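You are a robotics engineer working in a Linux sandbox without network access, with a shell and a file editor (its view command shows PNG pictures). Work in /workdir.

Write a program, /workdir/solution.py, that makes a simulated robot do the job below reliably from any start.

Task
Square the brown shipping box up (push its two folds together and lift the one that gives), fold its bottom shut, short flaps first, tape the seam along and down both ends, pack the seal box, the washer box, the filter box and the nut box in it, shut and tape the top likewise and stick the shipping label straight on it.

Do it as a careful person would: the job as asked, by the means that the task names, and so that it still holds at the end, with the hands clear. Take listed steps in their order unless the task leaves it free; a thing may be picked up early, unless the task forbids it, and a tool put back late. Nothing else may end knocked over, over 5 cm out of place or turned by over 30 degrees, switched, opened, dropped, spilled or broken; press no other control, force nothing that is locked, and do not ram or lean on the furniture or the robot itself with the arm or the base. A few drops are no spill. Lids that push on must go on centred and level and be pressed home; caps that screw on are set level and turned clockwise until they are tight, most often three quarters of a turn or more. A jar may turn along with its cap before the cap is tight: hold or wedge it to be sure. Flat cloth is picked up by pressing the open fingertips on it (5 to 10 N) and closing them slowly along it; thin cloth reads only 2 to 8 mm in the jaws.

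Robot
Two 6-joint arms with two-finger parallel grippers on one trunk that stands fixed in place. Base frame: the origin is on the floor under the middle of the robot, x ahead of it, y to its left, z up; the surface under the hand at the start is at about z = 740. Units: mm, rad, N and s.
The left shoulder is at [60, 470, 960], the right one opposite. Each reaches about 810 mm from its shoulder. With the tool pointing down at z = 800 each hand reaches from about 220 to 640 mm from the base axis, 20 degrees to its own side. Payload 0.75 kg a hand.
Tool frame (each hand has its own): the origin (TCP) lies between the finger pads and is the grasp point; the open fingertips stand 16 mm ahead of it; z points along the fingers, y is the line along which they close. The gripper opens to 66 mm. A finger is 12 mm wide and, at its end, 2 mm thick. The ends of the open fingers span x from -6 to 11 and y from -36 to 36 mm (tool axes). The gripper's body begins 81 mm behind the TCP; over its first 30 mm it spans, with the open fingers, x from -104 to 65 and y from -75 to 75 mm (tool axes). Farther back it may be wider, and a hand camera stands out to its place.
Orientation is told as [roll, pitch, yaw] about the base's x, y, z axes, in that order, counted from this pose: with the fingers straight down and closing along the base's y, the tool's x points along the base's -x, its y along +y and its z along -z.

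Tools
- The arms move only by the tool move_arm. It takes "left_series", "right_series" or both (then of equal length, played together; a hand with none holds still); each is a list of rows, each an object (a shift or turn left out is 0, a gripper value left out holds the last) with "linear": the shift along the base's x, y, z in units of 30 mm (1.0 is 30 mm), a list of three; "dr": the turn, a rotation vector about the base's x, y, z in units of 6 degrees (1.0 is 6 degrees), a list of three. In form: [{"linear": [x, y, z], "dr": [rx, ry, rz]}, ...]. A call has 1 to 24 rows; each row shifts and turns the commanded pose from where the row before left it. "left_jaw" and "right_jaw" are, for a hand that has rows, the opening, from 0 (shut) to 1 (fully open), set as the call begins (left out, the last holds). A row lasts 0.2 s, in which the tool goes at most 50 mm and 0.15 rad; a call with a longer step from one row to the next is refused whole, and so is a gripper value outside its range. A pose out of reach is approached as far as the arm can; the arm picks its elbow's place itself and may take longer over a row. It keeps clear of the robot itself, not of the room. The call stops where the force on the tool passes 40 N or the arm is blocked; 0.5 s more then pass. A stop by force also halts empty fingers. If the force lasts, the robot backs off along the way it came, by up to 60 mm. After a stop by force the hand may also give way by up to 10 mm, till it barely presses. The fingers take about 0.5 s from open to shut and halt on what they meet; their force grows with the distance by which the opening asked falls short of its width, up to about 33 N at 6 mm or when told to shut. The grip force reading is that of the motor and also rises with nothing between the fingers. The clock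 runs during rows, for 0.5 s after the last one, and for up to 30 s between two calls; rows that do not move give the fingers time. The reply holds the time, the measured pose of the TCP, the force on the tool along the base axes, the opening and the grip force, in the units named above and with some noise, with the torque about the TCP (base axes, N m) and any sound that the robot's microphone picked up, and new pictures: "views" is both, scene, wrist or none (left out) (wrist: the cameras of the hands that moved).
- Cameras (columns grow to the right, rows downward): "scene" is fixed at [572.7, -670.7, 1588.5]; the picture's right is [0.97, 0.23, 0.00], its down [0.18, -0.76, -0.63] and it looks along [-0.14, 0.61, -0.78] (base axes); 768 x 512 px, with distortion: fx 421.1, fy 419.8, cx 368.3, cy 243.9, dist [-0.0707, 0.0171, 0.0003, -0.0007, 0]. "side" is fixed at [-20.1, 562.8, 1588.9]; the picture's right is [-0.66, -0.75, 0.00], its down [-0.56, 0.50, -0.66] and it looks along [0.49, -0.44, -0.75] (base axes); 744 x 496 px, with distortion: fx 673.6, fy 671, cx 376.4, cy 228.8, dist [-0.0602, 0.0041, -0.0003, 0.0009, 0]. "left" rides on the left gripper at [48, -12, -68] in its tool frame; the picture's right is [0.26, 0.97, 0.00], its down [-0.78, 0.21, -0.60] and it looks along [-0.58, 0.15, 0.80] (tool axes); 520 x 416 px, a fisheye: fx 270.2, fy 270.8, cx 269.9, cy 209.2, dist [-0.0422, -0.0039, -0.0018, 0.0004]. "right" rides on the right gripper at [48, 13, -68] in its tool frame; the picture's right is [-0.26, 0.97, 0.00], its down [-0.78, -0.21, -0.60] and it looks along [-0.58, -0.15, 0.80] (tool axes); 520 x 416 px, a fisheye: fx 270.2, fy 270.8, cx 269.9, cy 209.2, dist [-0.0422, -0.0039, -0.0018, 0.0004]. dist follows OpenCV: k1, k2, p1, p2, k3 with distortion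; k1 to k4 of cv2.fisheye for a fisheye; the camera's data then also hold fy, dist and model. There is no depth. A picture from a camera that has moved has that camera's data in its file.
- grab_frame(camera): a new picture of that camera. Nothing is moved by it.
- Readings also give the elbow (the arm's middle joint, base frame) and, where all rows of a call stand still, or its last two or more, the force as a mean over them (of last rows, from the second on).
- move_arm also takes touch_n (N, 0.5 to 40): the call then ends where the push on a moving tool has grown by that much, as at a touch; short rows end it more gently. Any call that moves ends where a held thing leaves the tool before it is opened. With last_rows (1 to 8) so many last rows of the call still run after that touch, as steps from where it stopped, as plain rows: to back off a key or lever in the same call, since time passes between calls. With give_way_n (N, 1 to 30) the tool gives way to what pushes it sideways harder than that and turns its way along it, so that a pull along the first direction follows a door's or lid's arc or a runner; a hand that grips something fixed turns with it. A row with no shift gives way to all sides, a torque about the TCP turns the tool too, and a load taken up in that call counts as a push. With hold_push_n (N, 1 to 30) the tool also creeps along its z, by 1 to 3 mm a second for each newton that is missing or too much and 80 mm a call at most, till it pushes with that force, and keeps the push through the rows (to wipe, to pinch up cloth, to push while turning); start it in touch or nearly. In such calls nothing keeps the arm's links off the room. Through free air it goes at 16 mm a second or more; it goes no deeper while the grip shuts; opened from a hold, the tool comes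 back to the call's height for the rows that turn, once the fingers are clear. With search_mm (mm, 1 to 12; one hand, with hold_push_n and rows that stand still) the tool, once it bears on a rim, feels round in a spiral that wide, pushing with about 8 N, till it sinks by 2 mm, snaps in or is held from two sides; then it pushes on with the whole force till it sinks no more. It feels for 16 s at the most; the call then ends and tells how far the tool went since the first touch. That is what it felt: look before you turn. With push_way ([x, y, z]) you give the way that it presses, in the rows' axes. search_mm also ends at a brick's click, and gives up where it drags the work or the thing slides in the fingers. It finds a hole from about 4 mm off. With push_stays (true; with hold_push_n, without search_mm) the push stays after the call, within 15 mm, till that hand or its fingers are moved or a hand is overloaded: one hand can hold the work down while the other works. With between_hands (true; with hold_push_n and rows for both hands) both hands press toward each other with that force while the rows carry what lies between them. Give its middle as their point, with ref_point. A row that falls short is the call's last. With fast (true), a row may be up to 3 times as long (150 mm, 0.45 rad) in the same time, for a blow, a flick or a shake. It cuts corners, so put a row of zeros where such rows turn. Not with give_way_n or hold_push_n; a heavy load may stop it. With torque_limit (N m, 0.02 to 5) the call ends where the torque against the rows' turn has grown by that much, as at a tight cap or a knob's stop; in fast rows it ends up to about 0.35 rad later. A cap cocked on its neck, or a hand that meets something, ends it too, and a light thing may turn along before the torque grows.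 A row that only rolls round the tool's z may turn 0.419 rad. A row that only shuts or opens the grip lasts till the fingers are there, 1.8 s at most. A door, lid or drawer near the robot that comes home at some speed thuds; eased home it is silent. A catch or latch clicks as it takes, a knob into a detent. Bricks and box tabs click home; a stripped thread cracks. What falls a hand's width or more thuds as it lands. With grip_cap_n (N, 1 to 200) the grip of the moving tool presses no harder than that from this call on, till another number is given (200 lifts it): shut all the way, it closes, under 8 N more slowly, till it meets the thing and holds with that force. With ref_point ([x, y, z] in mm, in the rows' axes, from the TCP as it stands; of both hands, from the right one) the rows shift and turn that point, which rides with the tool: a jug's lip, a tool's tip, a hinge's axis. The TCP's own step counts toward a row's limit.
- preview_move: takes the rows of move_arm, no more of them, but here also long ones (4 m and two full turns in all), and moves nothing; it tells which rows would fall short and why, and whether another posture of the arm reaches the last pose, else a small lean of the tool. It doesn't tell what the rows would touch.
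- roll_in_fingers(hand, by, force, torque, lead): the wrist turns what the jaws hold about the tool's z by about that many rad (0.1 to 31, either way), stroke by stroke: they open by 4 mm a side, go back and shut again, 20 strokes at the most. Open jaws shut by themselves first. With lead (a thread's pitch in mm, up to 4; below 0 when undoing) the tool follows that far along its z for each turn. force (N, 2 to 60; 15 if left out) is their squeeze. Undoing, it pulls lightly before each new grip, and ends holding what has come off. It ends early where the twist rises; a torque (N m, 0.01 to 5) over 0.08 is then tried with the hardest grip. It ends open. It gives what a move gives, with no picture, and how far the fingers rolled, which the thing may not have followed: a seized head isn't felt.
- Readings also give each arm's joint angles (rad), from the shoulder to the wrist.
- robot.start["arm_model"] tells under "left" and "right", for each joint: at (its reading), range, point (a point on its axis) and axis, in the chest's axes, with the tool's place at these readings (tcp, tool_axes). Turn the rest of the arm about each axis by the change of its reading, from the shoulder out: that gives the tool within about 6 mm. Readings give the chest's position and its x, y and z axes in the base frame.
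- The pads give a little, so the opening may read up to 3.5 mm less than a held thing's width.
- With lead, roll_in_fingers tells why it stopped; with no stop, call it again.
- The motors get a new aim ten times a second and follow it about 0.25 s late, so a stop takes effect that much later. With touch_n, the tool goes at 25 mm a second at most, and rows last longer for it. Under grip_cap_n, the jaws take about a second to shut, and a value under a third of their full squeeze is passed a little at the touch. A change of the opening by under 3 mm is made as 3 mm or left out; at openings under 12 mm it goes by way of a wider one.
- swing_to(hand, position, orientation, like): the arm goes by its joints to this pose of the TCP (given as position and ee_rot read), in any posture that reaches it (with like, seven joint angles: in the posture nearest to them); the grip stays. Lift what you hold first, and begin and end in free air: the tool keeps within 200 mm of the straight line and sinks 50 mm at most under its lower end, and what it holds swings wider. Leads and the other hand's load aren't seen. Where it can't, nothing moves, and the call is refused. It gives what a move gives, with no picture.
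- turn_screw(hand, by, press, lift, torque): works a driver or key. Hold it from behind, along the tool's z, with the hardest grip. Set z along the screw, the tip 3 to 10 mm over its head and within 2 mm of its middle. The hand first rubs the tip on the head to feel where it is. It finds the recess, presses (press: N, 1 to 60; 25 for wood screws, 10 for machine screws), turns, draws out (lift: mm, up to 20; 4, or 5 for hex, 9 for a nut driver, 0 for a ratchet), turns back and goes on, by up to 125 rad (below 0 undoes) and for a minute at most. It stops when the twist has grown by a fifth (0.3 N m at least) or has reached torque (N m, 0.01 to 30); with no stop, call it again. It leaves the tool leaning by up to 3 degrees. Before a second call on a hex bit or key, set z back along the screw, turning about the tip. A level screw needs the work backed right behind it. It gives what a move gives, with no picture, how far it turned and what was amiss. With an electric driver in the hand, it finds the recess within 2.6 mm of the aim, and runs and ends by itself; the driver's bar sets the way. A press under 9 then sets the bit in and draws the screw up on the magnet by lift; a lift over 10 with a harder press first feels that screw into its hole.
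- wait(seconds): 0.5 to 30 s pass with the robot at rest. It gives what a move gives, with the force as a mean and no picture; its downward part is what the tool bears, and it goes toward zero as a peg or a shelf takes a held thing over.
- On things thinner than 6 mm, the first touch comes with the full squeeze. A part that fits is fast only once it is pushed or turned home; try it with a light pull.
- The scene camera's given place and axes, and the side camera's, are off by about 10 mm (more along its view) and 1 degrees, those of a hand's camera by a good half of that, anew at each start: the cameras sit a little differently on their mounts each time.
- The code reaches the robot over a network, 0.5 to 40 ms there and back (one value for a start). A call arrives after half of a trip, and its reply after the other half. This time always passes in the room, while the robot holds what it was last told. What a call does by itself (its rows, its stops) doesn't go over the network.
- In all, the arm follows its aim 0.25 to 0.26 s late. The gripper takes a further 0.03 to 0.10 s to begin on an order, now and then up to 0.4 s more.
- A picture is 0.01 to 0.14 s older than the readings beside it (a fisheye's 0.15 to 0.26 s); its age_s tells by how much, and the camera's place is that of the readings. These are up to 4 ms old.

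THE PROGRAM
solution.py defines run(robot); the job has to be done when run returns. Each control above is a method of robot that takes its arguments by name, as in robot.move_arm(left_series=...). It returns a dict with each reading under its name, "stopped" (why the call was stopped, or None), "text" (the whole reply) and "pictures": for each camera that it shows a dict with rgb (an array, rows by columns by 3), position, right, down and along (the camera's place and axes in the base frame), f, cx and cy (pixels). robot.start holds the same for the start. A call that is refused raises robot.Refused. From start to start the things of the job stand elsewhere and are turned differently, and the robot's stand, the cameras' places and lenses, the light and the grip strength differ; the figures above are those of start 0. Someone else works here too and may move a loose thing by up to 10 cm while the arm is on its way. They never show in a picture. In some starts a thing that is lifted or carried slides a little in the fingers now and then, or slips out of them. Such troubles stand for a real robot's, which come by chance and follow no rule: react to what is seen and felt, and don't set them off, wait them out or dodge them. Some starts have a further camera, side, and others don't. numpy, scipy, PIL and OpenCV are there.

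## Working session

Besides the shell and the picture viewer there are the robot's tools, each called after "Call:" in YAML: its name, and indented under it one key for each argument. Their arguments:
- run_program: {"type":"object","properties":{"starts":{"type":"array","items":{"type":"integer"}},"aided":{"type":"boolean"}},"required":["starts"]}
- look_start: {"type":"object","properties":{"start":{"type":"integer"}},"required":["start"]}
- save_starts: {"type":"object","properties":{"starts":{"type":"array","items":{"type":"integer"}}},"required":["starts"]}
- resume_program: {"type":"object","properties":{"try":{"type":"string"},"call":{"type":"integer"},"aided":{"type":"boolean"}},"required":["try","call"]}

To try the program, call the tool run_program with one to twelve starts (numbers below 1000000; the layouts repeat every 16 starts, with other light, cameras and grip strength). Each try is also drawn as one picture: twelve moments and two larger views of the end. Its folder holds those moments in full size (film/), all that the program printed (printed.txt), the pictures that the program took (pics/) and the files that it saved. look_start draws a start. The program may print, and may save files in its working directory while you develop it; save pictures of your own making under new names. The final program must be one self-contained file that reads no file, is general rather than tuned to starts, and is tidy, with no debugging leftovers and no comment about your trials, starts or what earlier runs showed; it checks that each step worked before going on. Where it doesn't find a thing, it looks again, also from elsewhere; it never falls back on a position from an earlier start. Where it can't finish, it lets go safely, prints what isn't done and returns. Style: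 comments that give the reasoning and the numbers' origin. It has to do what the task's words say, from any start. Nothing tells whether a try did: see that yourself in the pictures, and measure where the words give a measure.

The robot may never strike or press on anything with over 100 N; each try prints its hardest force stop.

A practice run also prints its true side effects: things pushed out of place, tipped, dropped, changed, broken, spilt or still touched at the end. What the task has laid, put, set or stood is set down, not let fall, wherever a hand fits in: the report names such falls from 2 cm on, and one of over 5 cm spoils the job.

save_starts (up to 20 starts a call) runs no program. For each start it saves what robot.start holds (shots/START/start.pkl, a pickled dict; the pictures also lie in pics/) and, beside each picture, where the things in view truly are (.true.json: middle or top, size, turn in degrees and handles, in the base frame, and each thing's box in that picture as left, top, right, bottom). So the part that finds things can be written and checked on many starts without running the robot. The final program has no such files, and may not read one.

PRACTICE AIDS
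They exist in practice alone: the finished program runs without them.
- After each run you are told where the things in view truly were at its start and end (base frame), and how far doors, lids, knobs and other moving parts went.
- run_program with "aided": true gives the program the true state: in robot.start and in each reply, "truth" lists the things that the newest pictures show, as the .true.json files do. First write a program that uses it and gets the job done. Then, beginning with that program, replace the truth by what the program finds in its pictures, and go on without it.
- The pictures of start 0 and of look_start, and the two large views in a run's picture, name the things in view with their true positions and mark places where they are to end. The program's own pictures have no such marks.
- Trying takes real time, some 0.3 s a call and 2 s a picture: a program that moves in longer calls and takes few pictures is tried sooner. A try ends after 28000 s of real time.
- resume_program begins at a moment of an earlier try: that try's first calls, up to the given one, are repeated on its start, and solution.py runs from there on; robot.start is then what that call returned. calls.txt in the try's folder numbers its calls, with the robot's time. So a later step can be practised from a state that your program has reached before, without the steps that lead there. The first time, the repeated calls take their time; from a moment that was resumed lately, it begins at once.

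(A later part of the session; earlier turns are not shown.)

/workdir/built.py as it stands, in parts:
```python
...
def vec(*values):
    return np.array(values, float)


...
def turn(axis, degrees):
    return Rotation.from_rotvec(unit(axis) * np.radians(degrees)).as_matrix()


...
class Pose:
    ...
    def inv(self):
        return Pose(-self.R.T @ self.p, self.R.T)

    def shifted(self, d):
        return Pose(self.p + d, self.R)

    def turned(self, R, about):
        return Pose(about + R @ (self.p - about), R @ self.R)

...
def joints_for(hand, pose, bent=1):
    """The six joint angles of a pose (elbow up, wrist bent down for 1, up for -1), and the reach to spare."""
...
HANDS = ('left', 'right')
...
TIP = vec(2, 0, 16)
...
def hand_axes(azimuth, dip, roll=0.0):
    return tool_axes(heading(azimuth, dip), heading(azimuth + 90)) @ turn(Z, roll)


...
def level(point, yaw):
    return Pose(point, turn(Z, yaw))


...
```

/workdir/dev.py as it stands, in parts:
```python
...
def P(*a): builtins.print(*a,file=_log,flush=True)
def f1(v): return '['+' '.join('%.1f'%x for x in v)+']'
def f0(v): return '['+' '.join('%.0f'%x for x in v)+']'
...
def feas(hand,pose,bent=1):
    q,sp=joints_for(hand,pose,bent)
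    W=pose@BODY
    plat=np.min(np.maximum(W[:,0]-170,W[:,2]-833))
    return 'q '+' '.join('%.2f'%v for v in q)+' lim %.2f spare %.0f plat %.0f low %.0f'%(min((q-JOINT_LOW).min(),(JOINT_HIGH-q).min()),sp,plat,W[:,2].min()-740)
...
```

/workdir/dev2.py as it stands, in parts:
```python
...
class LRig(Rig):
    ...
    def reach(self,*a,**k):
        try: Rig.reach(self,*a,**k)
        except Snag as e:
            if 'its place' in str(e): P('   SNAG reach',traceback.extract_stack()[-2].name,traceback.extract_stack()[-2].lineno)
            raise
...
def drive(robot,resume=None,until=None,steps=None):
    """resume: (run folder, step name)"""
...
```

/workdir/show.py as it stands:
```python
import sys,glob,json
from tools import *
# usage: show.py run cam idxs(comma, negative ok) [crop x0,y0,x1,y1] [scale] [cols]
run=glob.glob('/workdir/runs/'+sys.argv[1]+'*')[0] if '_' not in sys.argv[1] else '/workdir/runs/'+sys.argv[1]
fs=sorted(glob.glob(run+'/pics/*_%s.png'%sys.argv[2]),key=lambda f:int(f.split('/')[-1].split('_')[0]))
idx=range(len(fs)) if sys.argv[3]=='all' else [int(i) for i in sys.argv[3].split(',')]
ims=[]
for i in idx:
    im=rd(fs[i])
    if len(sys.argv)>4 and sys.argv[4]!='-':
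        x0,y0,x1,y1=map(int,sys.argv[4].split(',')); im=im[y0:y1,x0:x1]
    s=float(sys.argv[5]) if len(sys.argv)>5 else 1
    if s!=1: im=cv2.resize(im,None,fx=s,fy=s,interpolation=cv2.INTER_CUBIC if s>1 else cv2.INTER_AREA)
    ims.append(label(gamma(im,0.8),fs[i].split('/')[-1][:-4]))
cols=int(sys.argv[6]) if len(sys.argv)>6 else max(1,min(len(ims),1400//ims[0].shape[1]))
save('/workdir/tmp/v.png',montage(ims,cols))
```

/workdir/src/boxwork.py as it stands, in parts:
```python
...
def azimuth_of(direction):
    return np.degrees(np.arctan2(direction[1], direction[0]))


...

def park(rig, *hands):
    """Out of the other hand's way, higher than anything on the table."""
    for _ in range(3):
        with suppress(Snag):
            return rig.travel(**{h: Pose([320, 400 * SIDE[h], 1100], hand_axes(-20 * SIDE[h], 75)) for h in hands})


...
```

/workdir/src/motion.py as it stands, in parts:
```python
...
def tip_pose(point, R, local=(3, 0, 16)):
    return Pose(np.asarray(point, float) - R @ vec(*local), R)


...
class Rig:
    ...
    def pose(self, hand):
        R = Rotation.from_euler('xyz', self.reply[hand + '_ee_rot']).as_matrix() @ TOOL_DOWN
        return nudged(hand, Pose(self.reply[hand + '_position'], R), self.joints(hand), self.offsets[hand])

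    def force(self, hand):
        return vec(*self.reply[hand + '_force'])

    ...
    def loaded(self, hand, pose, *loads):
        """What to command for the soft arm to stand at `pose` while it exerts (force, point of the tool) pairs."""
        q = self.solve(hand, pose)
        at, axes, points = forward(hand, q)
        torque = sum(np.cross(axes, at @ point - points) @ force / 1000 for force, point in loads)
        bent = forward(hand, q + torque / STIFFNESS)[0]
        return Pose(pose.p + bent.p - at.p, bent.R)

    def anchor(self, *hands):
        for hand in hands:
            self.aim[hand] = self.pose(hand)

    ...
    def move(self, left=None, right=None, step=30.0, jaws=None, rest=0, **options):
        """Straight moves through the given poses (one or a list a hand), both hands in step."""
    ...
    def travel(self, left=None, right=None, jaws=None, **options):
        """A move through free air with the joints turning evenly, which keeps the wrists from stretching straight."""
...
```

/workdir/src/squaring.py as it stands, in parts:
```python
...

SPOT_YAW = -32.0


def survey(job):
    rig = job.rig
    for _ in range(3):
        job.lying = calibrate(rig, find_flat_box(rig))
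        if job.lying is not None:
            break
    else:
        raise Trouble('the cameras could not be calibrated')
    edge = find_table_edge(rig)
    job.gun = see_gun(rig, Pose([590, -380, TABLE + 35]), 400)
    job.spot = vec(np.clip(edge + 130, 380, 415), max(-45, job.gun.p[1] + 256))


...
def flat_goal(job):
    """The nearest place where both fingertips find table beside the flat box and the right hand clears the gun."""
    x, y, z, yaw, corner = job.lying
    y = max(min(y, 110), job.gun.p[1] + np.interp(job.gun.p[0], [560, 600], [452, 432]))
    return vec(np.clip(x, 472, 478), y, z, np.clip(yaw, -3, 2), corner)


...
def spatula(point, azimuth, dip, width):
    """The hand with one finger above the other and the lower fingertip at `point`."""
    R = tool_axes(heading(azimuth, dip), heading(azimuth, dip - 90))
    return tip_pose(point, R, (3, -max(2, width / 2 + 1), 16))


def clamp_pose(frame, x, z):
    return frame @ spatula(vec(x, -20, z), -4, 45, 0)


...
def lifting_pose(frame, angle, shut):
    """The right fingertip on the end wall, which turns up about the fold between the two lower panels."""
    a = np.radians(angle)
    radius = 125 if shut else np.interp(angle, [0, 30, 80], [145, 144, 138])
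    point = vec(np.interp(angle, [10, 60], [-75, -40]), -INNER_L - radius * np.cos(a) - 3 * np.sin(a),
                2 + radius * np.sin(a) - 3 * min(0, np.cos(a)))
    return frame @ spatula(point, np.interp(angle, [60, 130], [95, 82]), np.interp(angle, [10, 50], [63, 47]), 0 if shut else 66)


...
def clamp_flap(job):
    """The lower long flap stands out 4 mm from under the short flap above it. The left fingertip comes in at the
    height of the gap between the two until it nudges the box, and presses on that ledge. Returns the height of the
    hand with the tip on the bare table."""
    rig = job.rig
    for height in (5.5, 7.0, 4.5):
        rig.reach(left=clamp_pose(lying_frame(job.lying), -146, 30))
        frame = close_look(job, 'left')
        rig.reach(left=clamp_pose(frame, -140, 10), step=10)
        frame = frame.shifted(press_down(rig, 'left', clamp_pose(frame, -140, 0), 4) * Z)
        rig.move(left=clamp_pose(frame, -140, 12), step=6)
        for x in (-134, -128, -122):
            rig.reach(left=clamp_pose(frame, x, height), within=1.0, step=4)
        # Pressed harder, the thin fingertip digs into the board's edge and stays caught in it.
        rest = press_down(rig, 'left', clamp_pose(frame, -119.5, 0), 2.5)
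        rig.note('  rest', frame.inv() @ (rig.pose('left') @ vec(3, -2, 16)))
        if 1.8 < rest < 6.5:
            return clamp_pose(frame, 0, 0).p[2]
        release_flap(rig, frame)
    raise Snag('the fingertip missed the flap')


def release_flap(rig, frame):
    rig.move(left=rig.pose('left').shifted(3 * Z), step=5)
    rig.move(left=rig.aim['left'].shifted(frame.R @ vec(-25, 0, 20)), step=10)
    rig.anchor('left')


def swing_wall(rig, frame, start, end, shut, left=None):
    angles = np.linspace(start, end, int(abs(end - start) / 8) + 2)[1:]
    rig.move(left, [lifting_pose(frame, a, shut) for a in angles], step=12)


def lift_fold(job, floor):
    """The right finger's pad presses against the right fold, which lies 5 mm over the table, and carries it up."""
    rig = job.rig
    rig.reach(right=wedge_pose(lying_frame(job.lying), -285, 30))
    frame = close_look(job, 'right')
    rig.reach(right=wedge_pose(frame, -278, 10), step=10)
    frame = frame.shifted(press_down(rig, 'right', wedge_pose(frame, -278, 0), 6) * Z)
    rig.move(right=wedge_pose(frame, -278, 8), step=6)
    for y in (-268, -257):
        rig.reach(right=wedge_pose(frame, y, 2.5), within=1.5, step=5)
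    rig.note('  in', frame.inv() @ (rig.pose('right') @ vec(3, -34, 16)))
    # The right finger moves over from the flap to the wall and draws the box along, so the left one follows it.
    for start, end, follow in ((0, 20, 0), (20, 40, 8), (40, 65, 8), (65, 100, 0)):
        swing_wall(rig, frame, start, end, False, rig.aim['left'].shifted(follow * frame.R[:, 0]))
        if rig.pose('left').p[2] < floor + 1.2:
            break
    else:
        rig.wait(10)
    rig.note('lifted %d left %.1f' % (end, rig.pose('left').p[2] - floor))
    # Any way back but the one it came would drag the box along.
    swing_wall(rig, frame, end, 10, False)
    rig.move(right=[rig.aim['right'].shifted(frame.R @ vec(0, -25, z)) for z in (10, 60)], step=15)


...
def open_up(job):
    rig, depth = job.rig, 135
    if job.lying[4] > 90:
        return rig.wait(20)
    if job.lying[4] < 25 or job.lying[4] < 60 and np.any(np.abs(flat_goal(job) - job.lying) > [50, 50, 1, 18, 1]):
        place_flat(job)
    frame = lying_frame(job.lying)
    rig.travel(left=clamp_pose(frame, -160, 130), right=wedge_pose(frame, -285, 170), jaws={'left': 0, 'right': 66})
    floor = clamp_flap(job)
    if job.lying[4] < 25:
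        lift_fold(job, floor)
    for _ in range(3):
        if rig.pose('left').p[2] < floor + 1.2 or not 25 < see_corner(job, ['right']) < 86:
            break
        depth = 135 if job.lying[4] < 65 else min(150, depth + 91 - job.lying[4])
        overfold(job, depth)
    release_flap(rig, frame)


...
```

Call:
resume_program:
  try: "092_start130"
  call: 160
  aided: true

```text
start 130: the program ran to its end; ended at 213 s after 25 calls; force stops 0; side effects: ct carton front bottom is still touched; picture: runs/093_start130/film.png
truly, at the start (base frame, mm): seal box middle [535.0, 318.0, 764.0], turned -86.0 degrees; brown shipping box inside top [387.0, -59.0, 818.0], turned -94.0 degrees; washer box middle [635.0, 322.0, 766.0], turned -91.0 degrees; filter box middle [539.0, 188.0, 763.0], turned -89.0 degrees; nut box middle [639.0, 192.0, 765.0], turned -85.0 degrees; shipping label middle [487.0, -555.0, 821.0], turned -87.0 degrees; brown shipping box front bottom flap middle [343.0, -56.0, 742.0], turned to 0.0 degrees (shut 90.0, open 0.0); brown shipping box back bottom flap middle [333.0, -205.0, 751.0], turned to 0.0 degrees (shut 90.0, open 0.0); brown shipping box left bottom flap middle [349.0, -21.0, 748.0], turned to 0.0 degrees (shut 90.0, open 0.0); brown shipping box back wall middle [421.0, -211.0, 751.0], turned to 178.0 degrees (shut 90.0, open 0.0); brown shipping box right bottom flap middle [334.0, -241.0, 744.0], turned to -0.0 degrees (shut 90.0, open 0.0); brown shipping box left wall middle [433.0, -26.0, 748.0], turned to 2.0 degrees (shut 90.0, open 0.0); brown shipping box right wall middle [419.0, -246.0, 744.0], turned to 2.0 degrees (shut 90.0, open 0.0); brown shipping box front top flap middle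 [520.0, -67.0, 742.0], turned to 0.0 degrees (shut 90.0, open 0.0); brown shipping box back top flap middle [510.0, -217.0, 751.0], turned to 0.0 degrees (shut 90.0, open 0.0); brown shipping box left top flap middle [518.0, -32.0, 748.0], turned to 0.0 degrees (shut 90.0, open 0.0)
truly, at the end (base frame, mm): brown shipping box middle [469.0, 9.0, 762.0], turned -88.0 degrees; seal box middle [536.0, 330.0, 764.0], turned -87.0 degrees; brown shipping box inside top [437.0, 6.0, 845.0], turned -88.0 degrees; washer box middle [635.0, 331.0, 766.0], turned -93.0 degrees; filter box middle [537.0, 201.0, 763.0], turned -90.0 degrees; nut box middle [636.0, 201.0, 765.0], turned -87.0 degrees; shipping label middle [487.0, -555.0, 821.0], turned -87.0 degrees; brown shipping box front bottom flap middle [381.0, 6.0, 777.0], turned to 1.2 degrees (shut 90.0, open 0.0); brown shipping box left bottom flap middle [389.0, 50.0, 815.0], turned to 0.4 degrees (shut 90.0, open 0.0); brown shipping box back bottom flap middle [398.0, -128.0, 846.0], turned to 1.6 degrees (shut 90.0, open 0.0); brown shipping box left wall middle [473.0, 53.0, 802.0], turned to 28.3 degrees (shut 90.0, open 0.0); brown shipping box right bottom flap middle [397.0, -172.0, 806.0], turned to -0.7 degrees (shut 90.0, open 0.0); brown shipping box back wall middle [485.0, -124.0, 833.0], turned to 151.7 degrees (shut 90.0, open 0.0); brown shipping box right wall middle [481.0, -168.0, 793.0], turned to 28.3 degrees (shut 90.0, open 0.0); brown shipping box front top flap middle [557.0, 13.0, 749.0], turned to 1.5 degrees (shut 90.0, open 0.0); brown shipping box left top flap middle [557.0, 57.0, 789.0], turned to -0.1 degrees (shut 90.0, open 0.0)
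truly, parts that move: brown shipping box front bottom flap turns from 90 (shut) to 0 (open) degrees: 0 at the start, -1.4 to 1.2 on the way, 1.2 at the end; brown shipping box back bottom flap turns from 90 (shut) to 0 (open) degrees: 0 at the start, 0 to 2 on the way, 1.6 at the end; brown shipping box left bottom flap turns from 90 (shut) to 0 (open) degrees: 0 at the start, 0 to 0.4 on the way, 0.4 at the end; brown shipping box back wall turns from 90 (shut) to 0 (open) degrees: 178 at the start, 80.6 to 178 on the way, 151.7 at the end; brown shipping box right bottom flap turns from 90 (shut) to 0 (open) degrees: -0 at the start, -0.7 to 2.5 on the way, -0.7 at the end; brown shipping box left wall turns from 90 (shut) to 0 (open) degrees: 2 at the start, 2 to 99.4 on the way, 28.3 at the end; brown shipping box right wall turns from 90 (shut) to 0 (open) degrees: 2 at the start, 2 to 99.4 on the way, 28.3 at the end; brown shipping box front top flap turns from 90 (shut) to 0 (open) degrees: 0 at the start, 0 to 1.5 on the way, 1.5 at the end
```

```bash
cd /workdir && ./last 30; ./py show.py $(ls runs | tail -1) left 0,1,2,3,4,6 100,60,460,330 1.2 3
```

```text
== 093_start130  (185 calls)
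=== x t206 n1
start tip [-116.3 -14.7 2.4] [379.6 -20.8 742.4] [495.0, 0, 742.0] -87.0 0 F [-3 2 11] w 0.0
up3 tip [-116.4 -14.6 2.4] [379.6 -20.7 742.4] [495.0, 0, 742.0] -87.0 0 F [-1 -1 6] w 0.0
back tip [-116.3 -14.7 2.6] [377.6 -17.8 742.6] [493.0, 3.0, 742.0] -87.0 0 F [4 -6 1] w 0.0
back tip [-116.9 -13.7 2.3] [373.4 -14.8 742.3] [489.0, 7.0, 742.0] -86.0 0 F [5 -10 -2] w 0.0
back tip [-115.6 -14.3 2.9] [365.3 -13.3 742.9] [480.0, 7.0, 742.0] -87.0 0 F [5 -12 -5] w 0.0
back tip [-116.2 -13.6 4.2] [356.7 -11.6 744.2] [472.0, 8.0, 743.0] -87.0 1 F [4 -10 -5] w 0.0
up tip [-115.3 -15.1 21.4] [355.3 -10.1 761.4] [470.0, 9.0, 751.0] -88.0 4 F [3 -9 -6] w 0.0
up tip [-114.5 -14.9 41.5] [355.1 -9.9 781.5] [469.0, 9.0, 762.0] -88.0 9 F [3 -9 -6] w 0.0
=== y t213 n25
```

View /workdir/tmp/v.png

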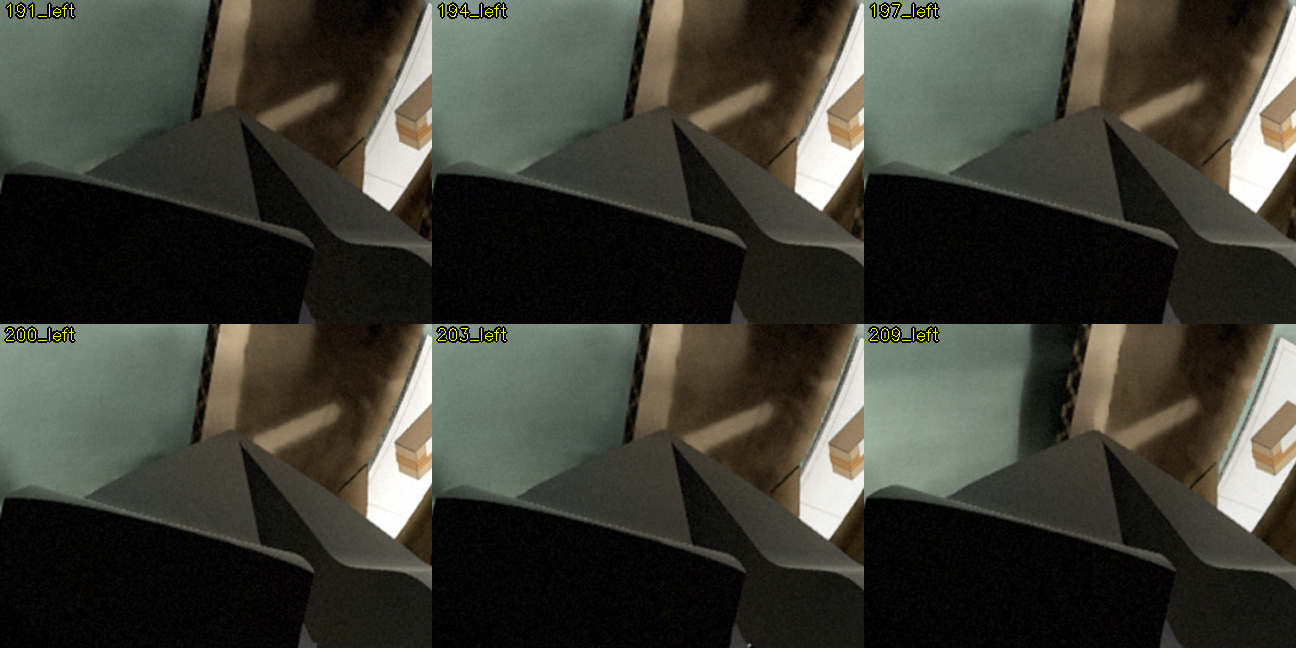

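```bash
cd /workdir && grep -n "JOINT_LOW\|JOINT_HIGH\|within_reach" src/*.py | cut -c1-170; cat > solution.py <<'E'
import sys
sys.path.insert(0,'/workdir')
from dev2 import *
from squaring import *
def st(job):
    rig=job.rig; rig.anchor(*HANDS)
    def tell(tag):
        r=rig.robot.grab_frame(camera='left'); I=rig.robot.T; b=I.get('brown shipping box'); 
        F=level([*b['centre'][:2],740],b['yaw']+90)
        P(tag,'tip',f1(F.inv()@(rig.pose('left')@vec(3,-2,16))),f1(rig.pose('left')@vec(3,-2,16)),b['centre'],b['yaw'],b['tilt'],'F',f0(rig.force('left')),f0(rig.force('right')))
        return F
    F=tell('start')
    # jaws open a little, then turn about the tip
    p=rig.pose('left'); tip=p@vec(3,-2,16)
    rig.move(left=p.shifted(3*Z),step=5); tell('up3')
    p=rig.aim['left']
    for a in (12,24):
        rig.move(left=p.turned(turn(F.R[:,1],-a),tip).shifted(3*Z),step=10); tell('flatter')
    for k in range(2):
        rig.move(left=rig.aim['left'].shifted(vec(-12.5,0,10)),step=10); tell('back')
    rig.move(left=rig.aim['left'].shifted(vec(0,0,15)),step=10); tell('up')
def run(robot):
    drive(robot,resume=('092_start130','square_box'),steps=[('x',st),('y',None)],until='y')
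E
```

```text
src/geo.py:154:JOINT_LOW, JOINT_HIGH = vec(-3.05, -1.815, 0.035, -3.05, -1.83, -3.05), vec(3.05, 1.222, 3.107, 3.05, 2.2, 3.05)
src/packing.py:31:    return within_reach('left', Pose([*pose.p[:2], TABLE + 235], pose.R), 5)
src/seeing.py:5:def within_reach(hand, pose, spare=20.0):
src/seeing.py:14:    return within_reach(hand, Pose(np.asarray(target, float) - distance * ray - R @ MOUNT[hand].p, R))
```

Call:
resume_program:
  try: "092_start130"
  call: 160
  aided: true

```text
start 130: the program ran to its end; ended at 213 s after 15 calls; force stops 0; side effects: ct carton front bottom is still touched; picture: runs/094_start130/film.png
truly, at the start (base frame, mm): seal box middle [535.0, 318.0, 764.0], turned -86.0 degrees; brown shipping box inside top [387.0, -59.0, 818.0], turned -94.0 degrees; washer box middle [635.0, 322.0, 766.0], turned -91.0 degrees; filter box middle [539.0, 188.0, 763.0], turned -89.0 degrees; nut box middle [639.0, 192.0, 765.0], turned -85.0 degrees; shipping label middle [487.0, -555.0, 821.0], turned -87.0 degrees; brown shipping box front bottom flap middle [343.0, -56.0, 742.0], turned to 0.0 degrees (shut 90.0, open 0.0); brown shipping box back bottom flap middle [333.0, -205.0, 751.0], turned to 0.0 degrees (shut 90.0, open 0.0); brown shipping box left bottom flap middle [349.0, -21.0, 748.0], turned to 0.0 degrees (shut 90.0, open 0.0); brown shipping box back wall middle [421.0, -211.0, 751.0], turned to 178.0 degrees (shut 90.0, open 0.0); brown shipping box right bottom flap middle [334.0, -241.0, 744.0], turned to -0.0 degrees (shut 90.0, open 0.0); brown shipping box left wall middle [433.0, -26.0, 748.0], turned to 2.0 degrees (shut 90.0, open 0.0); brown shipping box right wall middle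 [419.0, -246.0, 744.0], turned to 2.0 degrees (shut 90.0, open 0.0); brown shipping box front top flap middle [520.0, -67.0, 742.0], turned to 0.0 degrees (shut 90.0, open 0.0); brown shipping box back top flap middle [510.0, -217.0, 751.0], turned to 0.0 degrees (shut 90.0, open 0.0); brown shipping box left top flap middle [518.0, -32.0, 748.0], turned to 0.0 degrees (shut 90.0, open 0.0)
truly, at the end (base frame, mm): brown shipping box middle [477.0, 16.0, 748.0], turned -89.0 degrees; seal box middle [537.0, 331.0, 764.0], turned -87.0 degrees; brown shipping box inside top [434.0, 12.0, 825.0], turned -89.0 degrees; washer box middle [637.0, 332.0, 766.0], turned -92.0 degrees; filter box middle [539.0, 201.0, 763.0], turned -90.0 degrees; nut box middle [638.0, 202.0, 765.0], turned -86.0 degrees; shipping label middle [487.0, -555.0, 821.0], turned -87.0 degrees; brown shipping box front bottom flap middle [388.0, 15.0, 750.0], turned to 0.2 degrees (shut 90.0, open 0.0); brown shipping box left bottom flap middle [392.0, 57.0, 790.0], turned to 0.3 degrees (shut 90.0, open 0.0); brown shipping box back bottom flap middle [392.0, -121.0, 817.0], turned to 1.6 degrees (shut 90.0, open 0.0); brown shipping box left wall middle [477.0, 59.0, 789.0], turned to 28.2 degrees (shut 90.0, open 0.0); brown shipping box right bottom flap middle [396.0, -164.0, 776.0], turned to -0.7 degrees (shut 90.0, open 0.0); brown shipping box back wall middle [481.0, -119.0, 816.0], turned to 151.8 degrees (shut 90.0, open 0.0); brown shipping box right wall middle [481.0, -162.0, 775.0], turned to 28.2 degrees (shut 90.0, open 0.0); brown shipping box front top flap middle [566.0, 18.0, 747.0], turned to 0.9 degrees (shut 90.0, open 0.0); brown shipping box left top flap middle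 [562.0, 61.0, 788.0], turned to -0.0 degrees (shut 90.0, open 0.0)
truly, parts that move: brown shipping box front bottom flap turns from 90 (shut) to 0 (open) degrees: 0 at the start, 0 to 1.3 on the way, 0.2 at the end; brown shipping box back bottom flap turns from 90 (shut) to 0 (open) degrees: 0 at the start, 0 to 1.6 on the way, 1.6 at the end; brown shipping box left bottom flap turns from 90 (shut) to 0 (open) degrees: 0 at the start, 0 to 0.4 on the way, 0.3 at the end; brown shipping box back wall turns from 90 (shut) to 0 (open) degrees: 178 at the start, 151.8 to 178 on the way, 151.8 at the end; brown shipping box right bottom flap turns from 90 (shut) to 0 (open) degrees: -0 at the start, -0.7 to -0 on the way, -0.7 at the end; brown shipping box left wall turns from 90 (shut) to 0 (open) degrees: 2 at the start, 2 to 28.2 on the way, 28.2 at the end; brown shipping box right wall turns from 90 (shut) to 0 (open) degrees: 2 at the start, 2 to 28.2 on the way, 28.2 at the end; brown shipping box front top flap turns from 90 (shut) to 0 (open) degrees: 0 at the start, 0 to 0.9 on the way, 0.9 at the end
```

```bash
cd /workdir && ./last 30
```

```text
== 094_start130  (175 calls)
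=== x t206 n1
start tip [-116.1 -14.6 2.2] [379.8 -20.7 742.2] [495.0, 0, 742.0] -87.0 0 F [-2 2 10] [7 4 0]
up3 tip [-116.2 -14.5 2.2] [379.8 -20.6 742.2] [495.0, 0, 742.0] -87.0 0 F [1 -2 6] [6 3 0]
flatter tip [-115.1 -15.6 11.2] [379.8 -20.6 751.2] [494.0, 1.0, 746.0] -87.0 2 F [-6 8 24] [6 3 1]
   SHORT  ["left hand out of reach, approached as fa:row 1 (row 1: the arm would meet the robot's body; short by "]
flatter tip [-115.1 -15.6 11.3] [379.8 -20.6 751.3] [494.0, 1.0, 746.0] -87.0 2 F [-6 8 26] [5 2 0]
back tip [-115.8 -13.3 8.8] [375.1 -11.4 748.8] [490.0, 8.0, 745.0] -87.0 1 F [5 -10 3] [5 3 1]
   SHORT  ["left hand out of reach, approached as fa:row 2 (row 2: the arm would meet the robot's body; short by "]
back tip [-116.4 -13.4 3.7] [364.9 -6.4 743.7] [481.0, 9.0, 744.0] -89.0 1 F [5 -9 -2] [6 4 -0]
up tip [-116.3 -14.5 9.5] [361.0 -0.5 749.5] [477.0, 16.0, 748.0] -89.0 3 F [2 -7 -6] [6 2 0]
=== y t213 n15
```

```bash
cd /workdir && cat > solution.py <<'E'
import sys
sys.path.insert(0,'/workdir')
from dev2 import *
from squaring import *
def st(job):
    rig=job.rig; rig.anchor(*HANDS)
    def tell(tag):
        r=rig.robot.grab_frame(camera='left'); I=rig.robot.T; b=I.get('brown shipping box'); 
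        F=level([*b['centre'][:2],740],b['yaw']+90)
        P(tag,'tip',f1(F.inv()@(rig.pose('left')@vec(3,-2,16))),f1(rig.pose('left')@vec(3,-2,16)),b['centre'],b['yaw'],b['tilt'],'F',f0(rig.force('left')),f0(rig.force('right')))
        return F
    F=tell('start')
    release_flap(rig,F); F=tell('released')
    at=lambda z:F@tip_pose(vec(-20,-120,z),hand_axes(48,77),TIP)
    rig.travel(right=at(150),jaws={'right':66}); rig.reach(right=at(70)); 
    rig.move(right=rig.loaded('right',at(12),(-8*Z,TIP)),step=8); tell('held')
    for k in range(4):
        rig.move(left=rig.aim['left'].shifted(vec(-10,0,10)),step=10); tell('back')
def run(robot):
    drive(robot,resume=('092_start130','square_box'),steps=[('x',st),('y',None)],until='y')
E
```

```text
(no output)
```

Call:
resume_program:
  try: "092_start130"
  call: 160
  aided: true

```text
start 130: the program ran to its end; ended at 219 s after 19 calls; force stops 0; side effects: ct carton back bottom is still touched; ct carton front bottom is still touched; ct carton left bottom is still touched; picture: runs/095_start130/film.png
truly, at the start (base frame, mm): seal box middle [535.0, 318.0, 764.0], turned -86.0 degrees; brown shipping box inside top [387.0, -59.0, 818.0], turned -94.0 degrees; washer box middle [635.0, 322.0, 766.0], turned -91.0 degrees; filter box middle [539.0, 188.0, 763.0], turned -89.0 degrees; nut box middle [639.0, 192.0, 765.0], turned -85.0 degrees; shipping label middle [487.0, -555.0, 821.0], turned -87.0 degrees; brown shipping box front bottom flap middle [343.0, -56.0, 742.0], turned to 0.0 degrees (shut 90.0, open 0.0); brown shipping box back bottom flap middle [333.0, -205.0, 751.0], turned to 0.0 degrees (shut 90.0, open 0.0); brown shipping box left bottom flap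 middle [349.0, -21.0, 748.0], turned to 0.0 degrees (shut 90.0, open 0.0); brown shipping box back wall middle [421.0, -211.0, 751.0], turned to 178.0 degrees (shut 90.0, open 0.0); brown shipping box right bottom flap middle [334.0, -241.0, 744.0], turned to -0.0 degrees (shut 90.0, open 0.0); brown shipping box left wall middle [433.0, -26.0, 748.0], turned to 2.0 degrees (shut 90.0, open 0.0); brown shipping box right wall middle [419.0, -246.0, 744.0], turned to 2.0 degrees (shut 90.0, open 0.0); brown shipping box front top flap middle [520.0, -67.0, 742.0], turned to 0.0 degrees (shut 90.0, open 0.0); brown shipping box back top flap middle [510.0, -217.0, 751.0], turned to 0.0 degrees (shut 90.0, open 0.0); brown shipping box left top flap middle [518.0, -32.0, 748.0], turned to 0.0 degrees (shut 90.0, open 0.0)
truly, at the end (base frame, mm): seal box middle [535.0, 338.0, 764.0], turned -88.0 degrees; brown shipping box inside top [406.0, 27.0, 825.0], turned -83.0 degrees; washer box middle [635.0, 338.0, 766.0], turned -93.0 degrees; filter box middle [536.0, 208.0, 763.0], turned -91.0 degrees; nut box middle [635.0, 209.0, 765.0], turned -87.0 degrees; shipping label middle [487.0, -555.0, 821.0], turned -87.0 degrees; brown shipping box back wall middle [468.0, -113.0, 751.0], turned to 178.0 degrees (shut 90.0, open 0.0); brown shipping box front bottom flap middle [362.0, 26.0, 756.0], turned to 10.6 degrees (shut 90.0, open 0.0); brown shipping box right wall middle [472.0, -147.0, 743.0], turned to 2.0 degrees (shut 90.0, open 0.0); brown shipping box back bottom flap middle [380.0, -123.0, 755.0], turned to -6.4 degrees (shut 90.0, open 0.0); brown shipping box left bottom flap middle [363.0, 61.0, 769.0], turned to -18.8 degrees (shut 90.0, open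 0.0); brown shipping box right bottom flap middle [388.0, -157.0, 743.0], turned to 0.0 degrees (shut 90.0, open 0.0); brown shipping box back top flap middle [556.0, -102.0, 751.0], turned to -0.0 degrees (shut 90.0, open 0.0); brown shipping box right top flap middle [556.0, -137.0, 743.0], turned to 0.1 degrees (shut 90.0, open 0.0); brown shipping box left wall middle [445.0, 71.0, 757.0], turned to 2.0 degrees (shut 90.0, open 0.0); brown shipping box front top flap middle [538.0, 47.0, 749.0], turned to 0.0 degrees (shut 90.0, open 0.0)
truly, parts that move: brown shipping box front bottom flap turns from 90 (shut) to 0 (open) degrees: 0 at the start, 0 to 10.6 on the way, 10.6 at the end; brown shipping box back bottom flap turns from 90 (shut) to 0 (open) degrees: 0 at the start, -6.4 to 1.6 on the way, -6.4 at the end; brown shipping box left bottom flap turns from 90 (shut) to 0 (open) degrees: 0 at the start, -18.8 to 0.4 on the way, -18.8 at the end; brown shipping box back wall turns from 90 (shut) to 0 (open) degrees: 178 at the start, 152.6 to 178 on the way, 178 at the end; brown shipping box right bottom flap turns from 90 (shut) to 0 (open) degrees: -0 at the start, -0.7 to -0 on the way, 0 at the end; brown shipping box left wall turns from 90 (shut) to 0 (open) degrees: 2 at the start, 2 to 27.4 on the way, 2 at the end; brown shipping box right wall turns from 90 (shut) to 0 (open) degrees: 2 at the start, 2 to 27.4 on the way, 2 at the end; brown shipping box front top flap turns from 90 (shut) to 0 (open) degrees: 0 at the start, -0.1 to 0.3 on the way, 0 at the end
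```

```bash
cd /workdir && ./last 30
```

```text
== 095_start130  (179 calls)
=== x t206 n1
start tip [-116.1 -14.6 2.2] [379.8 -20.7 742.2] [495.0, 0, 742.0] -87.0 0 F [-2 2 10] [7 4 0]
released tip [-116.0 -13.8 3.7] [357.2 -11.9 743.7] [472.0, 10.0, 743.0] -86.0 1 F [4 -11 -5] [6 3 1]
held tip [-115.5 -13.8 4.7] [356.8 -10.8 744.7] [471.0, 11.0, 743.0] -86.0 1 F [4 -9 -6] [-6 -8 24]
back tip [-116.5 -8.3 9.5] [355.3 -5.4 749.5] [471.0, 11.0, 743.0] -86.0 1 F [9 -14 -10] [-7 -5 20]
back tip [-122.4 -2.8 12.2] [349.1 -0.3 752.2] [471.0, 11.0, 743.0] -86.0 1 F [10 -16 -16] [-5 -1 18]
back tip [-128.3 1.1 15.8] [343.0 3.1 755.8] [471.0, 11.0, 743.0] -86.0 1 F [13 -16 -21] [-7 0 19]
back tip [-133.5 5.9 20.5] [337.5 7.6 760.5] [471.0, 11.0, 743.0] -86.0 1 F [15 -22 -26] [-10 1 21]
=== y t219 n19
```

```bash
cd /workdir && python3 - <<'E'
import re
p='src/squaring.py'; s=open(p).read()
s=s.replace("""    return vec(np.clip(x, 472, 478), y, z, np.clip(yaw, -3, 2), corner)
""","""    return vec(np.clip(x, 472, 478), y, z, np.clip(yaw, -3, 2), min(corner, 12))
""")
s=s.replace("""    return frame @ spatula(point, np.interp(angle, [60, 130], [95, 82]), np.interp(angle, [10, 50], [63, 47]), 0 if shut else 66)
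""","""    azimuth, dip = np.interp(angle, [60, 130], [95, 82]), np.interp(angle, [10, 50], [63, 47])
    return first_in_reach('right', [frame @ spatula(point, azimuth - 1.5 * k, dip - k, 0 if shut else 66) for k in range(18)])
""")
s=s.replace("""    rig = job.rig
    for height in (5.5, 7.0, 4.5):""","""    rig = job.rig
    # In a box that has begun to open, the finger can go farther in under the short flap.
    deeper = np.interp(job.lying[4], [5, 15], [0, 10])
    for height in (5.5, 7.0, 4.5):""")
s=s.replace("rig.reach(left=clamp_pose(frame, x, height), within=1.0, step=4)","rig.reach(left=clamp_pose(frame, x + deeper, height + deeper / 3), within=1.0, step=4)")
s=s.replace("clamp_pose(frame, -119.5, 0), 2.5)","clamp_pose(frame, deeper - 119.5, 0), 2.5)")
s=s.replace("frame.R @ vec(-25, 0, 20)), step=10)","frame.R @ vec(-30, 0, 24)), step=10)")
s=s.replace("""def swing_wall(rig, frame, start, end, shut, left=None):""","""def swing_wall(rig, frame, start, end, shut):""")
s=s.replace("rig.move(left, [lifting_pose(frame, a, shut) for a in angles], step=12)","rig.move(right=[lifting_pose(frame, a, shut) for a in angles], step=12)")
s=s.replace("""    # The right finger moves over from the flap to the wall and draws the box along, so the left one follows it.
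    for start, end, follow in ((0, 20, 0), (20, 40, 8), (40, 65, 8), (65, 100, 0)):
        swing_wall(rig, frame, start, end, False, rig.aim['left'].shifted(follow * frame.R[:, 0]))
""","""    for start, end in ((0, 30), (30, 65), (65, 82), (82, 100)):
        swing_wall(rig, frame, start, end, False)
""")
s=s.replace("""    # Any way back but the one it came would drag the box along.
    swing_wall(rig, frame, end, 10, False)
""","""    # The hand lets the wall spring back, to about half of its angle; leaving earlier would drag the box along.
    swing_wall(rig, frame, end, end / 2 - 7, False)
""")
s=s.replace("job.lying[4] < 25 or job.lying[4] < 60","job.lying[4] < AJAR or job.lying[4] < 60").replace("if job.lying[4] < 25:","if job.lying[4] < AJAR:").replace("not 25 < see_corner","not AJAR <= see_corner")
s=s.replace("SPOT_YAW = -32.0\n","SPOT_YAW = -32.0\n# The corner angle from which the shut fingers fit under the leaning end wall.\nAJAR = 32\n")
open(p,'w').write(s)
p='src/boxwork.py'; s=open(p).read()
s=s.replace('''def park(rig''','''def first_in_reach(hand, poses):
    """The first pose that leaves the arm 10 mm of reach and its joints 2 degrees, or else the last one."""
    for pose in poses:
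        q, spare = joints_for(hand, pose)
        if spare > 10 and np.all(np.abs(q - (JOINT_HIGH + JOINT_LOW) / 2) < (JOINT_HIGH - JOINT_LOW) / 2 - 0.035):
            break
    return pose


def park(rig''')
open(p,'w').write(s)
E
cat > tmp/a.py <<'E'
from dev import *
from squaring import *
for xy in ((478,0),(490,100),(490,170),(505,190)):
    F=level([*xy,740],0); print(xy)
    for a,shut in ((0,0),(30,0),(65,0),(100,0),(30,1),(100,1),(135,1),(150,1)):
        p=lifting_pose(F,a,shut); z=p.R[:,2]
        print('   ',a,shut,'az %.0f dip %.0f'%(azimuth_of(z),np.degrees(np.arcsin(-z[2]))),feas('right',p))
E
./py tmp/a.py
```

```text
(478, 0)
    0 0 az 95 dip 63 q 0.40 0.52 1.98 0.80 0.65 -0.34 lim 0.70 spare 224 plat 169 low 70
    30 0 az 95 dip 55 q 0.36 0.40 1.91 0.84 0.84 -0.31 lim 0.82 spare 209 plat 184 low 130
    65 0 az 94 dip 47 q 0.43 0.41 1.73 0.92 0.94 -0.19 lim 0.81 spare 169 plat 206 low 172
    100 0 az 88 dip 47 q 0.60 0.48 1.58 0.87 0.79 0.10 lim 0.75 spare 139 plat 202 low 181
    30 1 az 95 dip 55 q 0.33 0.46 1.93 0.88 0.80 -0.40 lim 0.76 spare 213 plat 186 low 102
    100 1 az 88 dip 47 q 0.56 0.49 1.68 0.98 0.75 -0.07 lim 0.73 spare 160 plat 201 low 147
    135 1 az 82 dip 47 q 0.70 0.63 1.56 0.99 0.58 0.08 lim 0.59 spare 135 plat 193 low 114
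    150 1 az 82 dip 47 q 0.73 0.72 1.49 1.01 0.55 0.08 lim 0.50 spare 122 plat 193 low 88
(490, 100)
    0 0 az 95 dip 63 q 0.60 0.65 1.71 0.70 0.66 -0.03 lim 0.57 spare 166 plat 181 low 70
    30 0 az 95 dip 55 q 0.56 0.54 1.66 0.79 0.81 -0.05 lim 0.68 spare 154 plat 196 low 130
    65 0 az 94 dip 47 q 0.60 0.59 1.42 0.85 0.90 0.06 lim 0.64 spare 110 plat 218 low 172
    100 0 az 88 dip 47 q 0.75 0.71 1.16 0.71 0.83 0.41 lim 0.51 spare 68 plat 214 low 181
    30 1 az 95 dip 55 q 0.54 0.59 1.68 0.84 0.77 -0.14 lim 0.63 spare 160 plat 198 low 102
    100 1 az 88 dip 47 q 0.71 0.70 1.31 0.82 0.75 0.24 lim 0.52 spare 91 plat 213 low 147
    135 1 az 82 dip 47 q 0.82 0.88 1.07 0.69 0.65 0.52 lim 0.34 spare 57 plat 205 low 114
    150 1 az 82 dip 47 q 0.85 0.99 0.95 0.67 0.65 0.56 lim 0.23 spare 43 plat 205 low 88
(490, 170)
    0 0 az 95 dip 63 q 0.72 0.75 1.49 0.61 0.70 0.20 lim 0.47 spare 123 plat 181 low 70
    30 0 az 95 dip 55 q 0.68 0.66 1.44 0.72 0.81 0.15 lim 0.57 spare 114 plat 196 low 130
    65 0 az 94 dip 47 q 0.71 0.73 1.15 0.77 0.91 0.26 lim 0.49 spare 68 plat 218 low 172
    100 0 az 88 dip 47 q 0.84 0.95 0.70 0.57 0.95 0.67 lim 0.27 spare 19 plat 214 low 181
    30 1 az 95 dip 55 q 0.66 0.69 1.48 0.77 0.77 0.06 lim 0.53 spare 120 plat 198 low 102
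    100 1 az 88 dip 47 q 0.81 0.88 0.96 0.67 0.81 0.50 lim 0.34 spare 44 plat 213 low 147
    135 1 az 79 dip 45 q 0.91 1.12 0.61 0.49 0.74 0.85 lim 0.10 spare 13 plat 200 low 109
    150 1 az 73 dip 41 q 0.95 1.18 0.62 0.47 0.57 0.95 lim 0.04 spare 13 plat 192 low 76
(505, 190)
    0 0 az 95 dip 63 q 0.73 0.82 1.35 0.56 0.75 0.27 lim 0.40 spare 98 plat 196 low 70
    30 0 az 95 dip 55 q 0.69 0.73 1.30 0.67 0.86 0.22 lim 0.49 spare 89 plat 211 low 130
    65 0 az 94 dip 47 q 0.72 0.83 0.96 0.72 0.97 0.34 lim 0.39 spare 44 plat 233 low 172
    100 0 az 82 dip 43 q 0.84 1.01 0.63 0.56 0.86 0.76 lim 0.22 spare 14 plat 222 low 175
    30 1 az 95 dip 55 q 0.68 0.77 1.34 0.72 0.81 0.14 lim 0.46 spare 96 plat 213 low 102
    100 1 az 88 dip 47 q 0.81 1.02 0.70 0.60 0.91 0.60 lim 0.21 spare 19 plat 228 low 147
    135 1 az 70 dip 39 q 0.94 1.16 0.60 0.42 0.56 1.02 lim 0.06 spare 12 plat 198 low 97
    150 1 az 56 dip 30 q 1.02 1.20 0.69 -0.16 0.20 1.75 lim 0.02 spare 19 plat 147 low 52
```

```bash
cd /workdir && sed -i 's/0 if shut else 66) for k in range(18)/0 if shut else 66) for k in range(14)/' src/squaring.py && cat > solution.py <<'E'
import sys
sys.path.insert(0,'/workdir')
from dev2 import *
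def run(robot):
    drive(robot,until='fold1')
E
```

```text
(no output)
```

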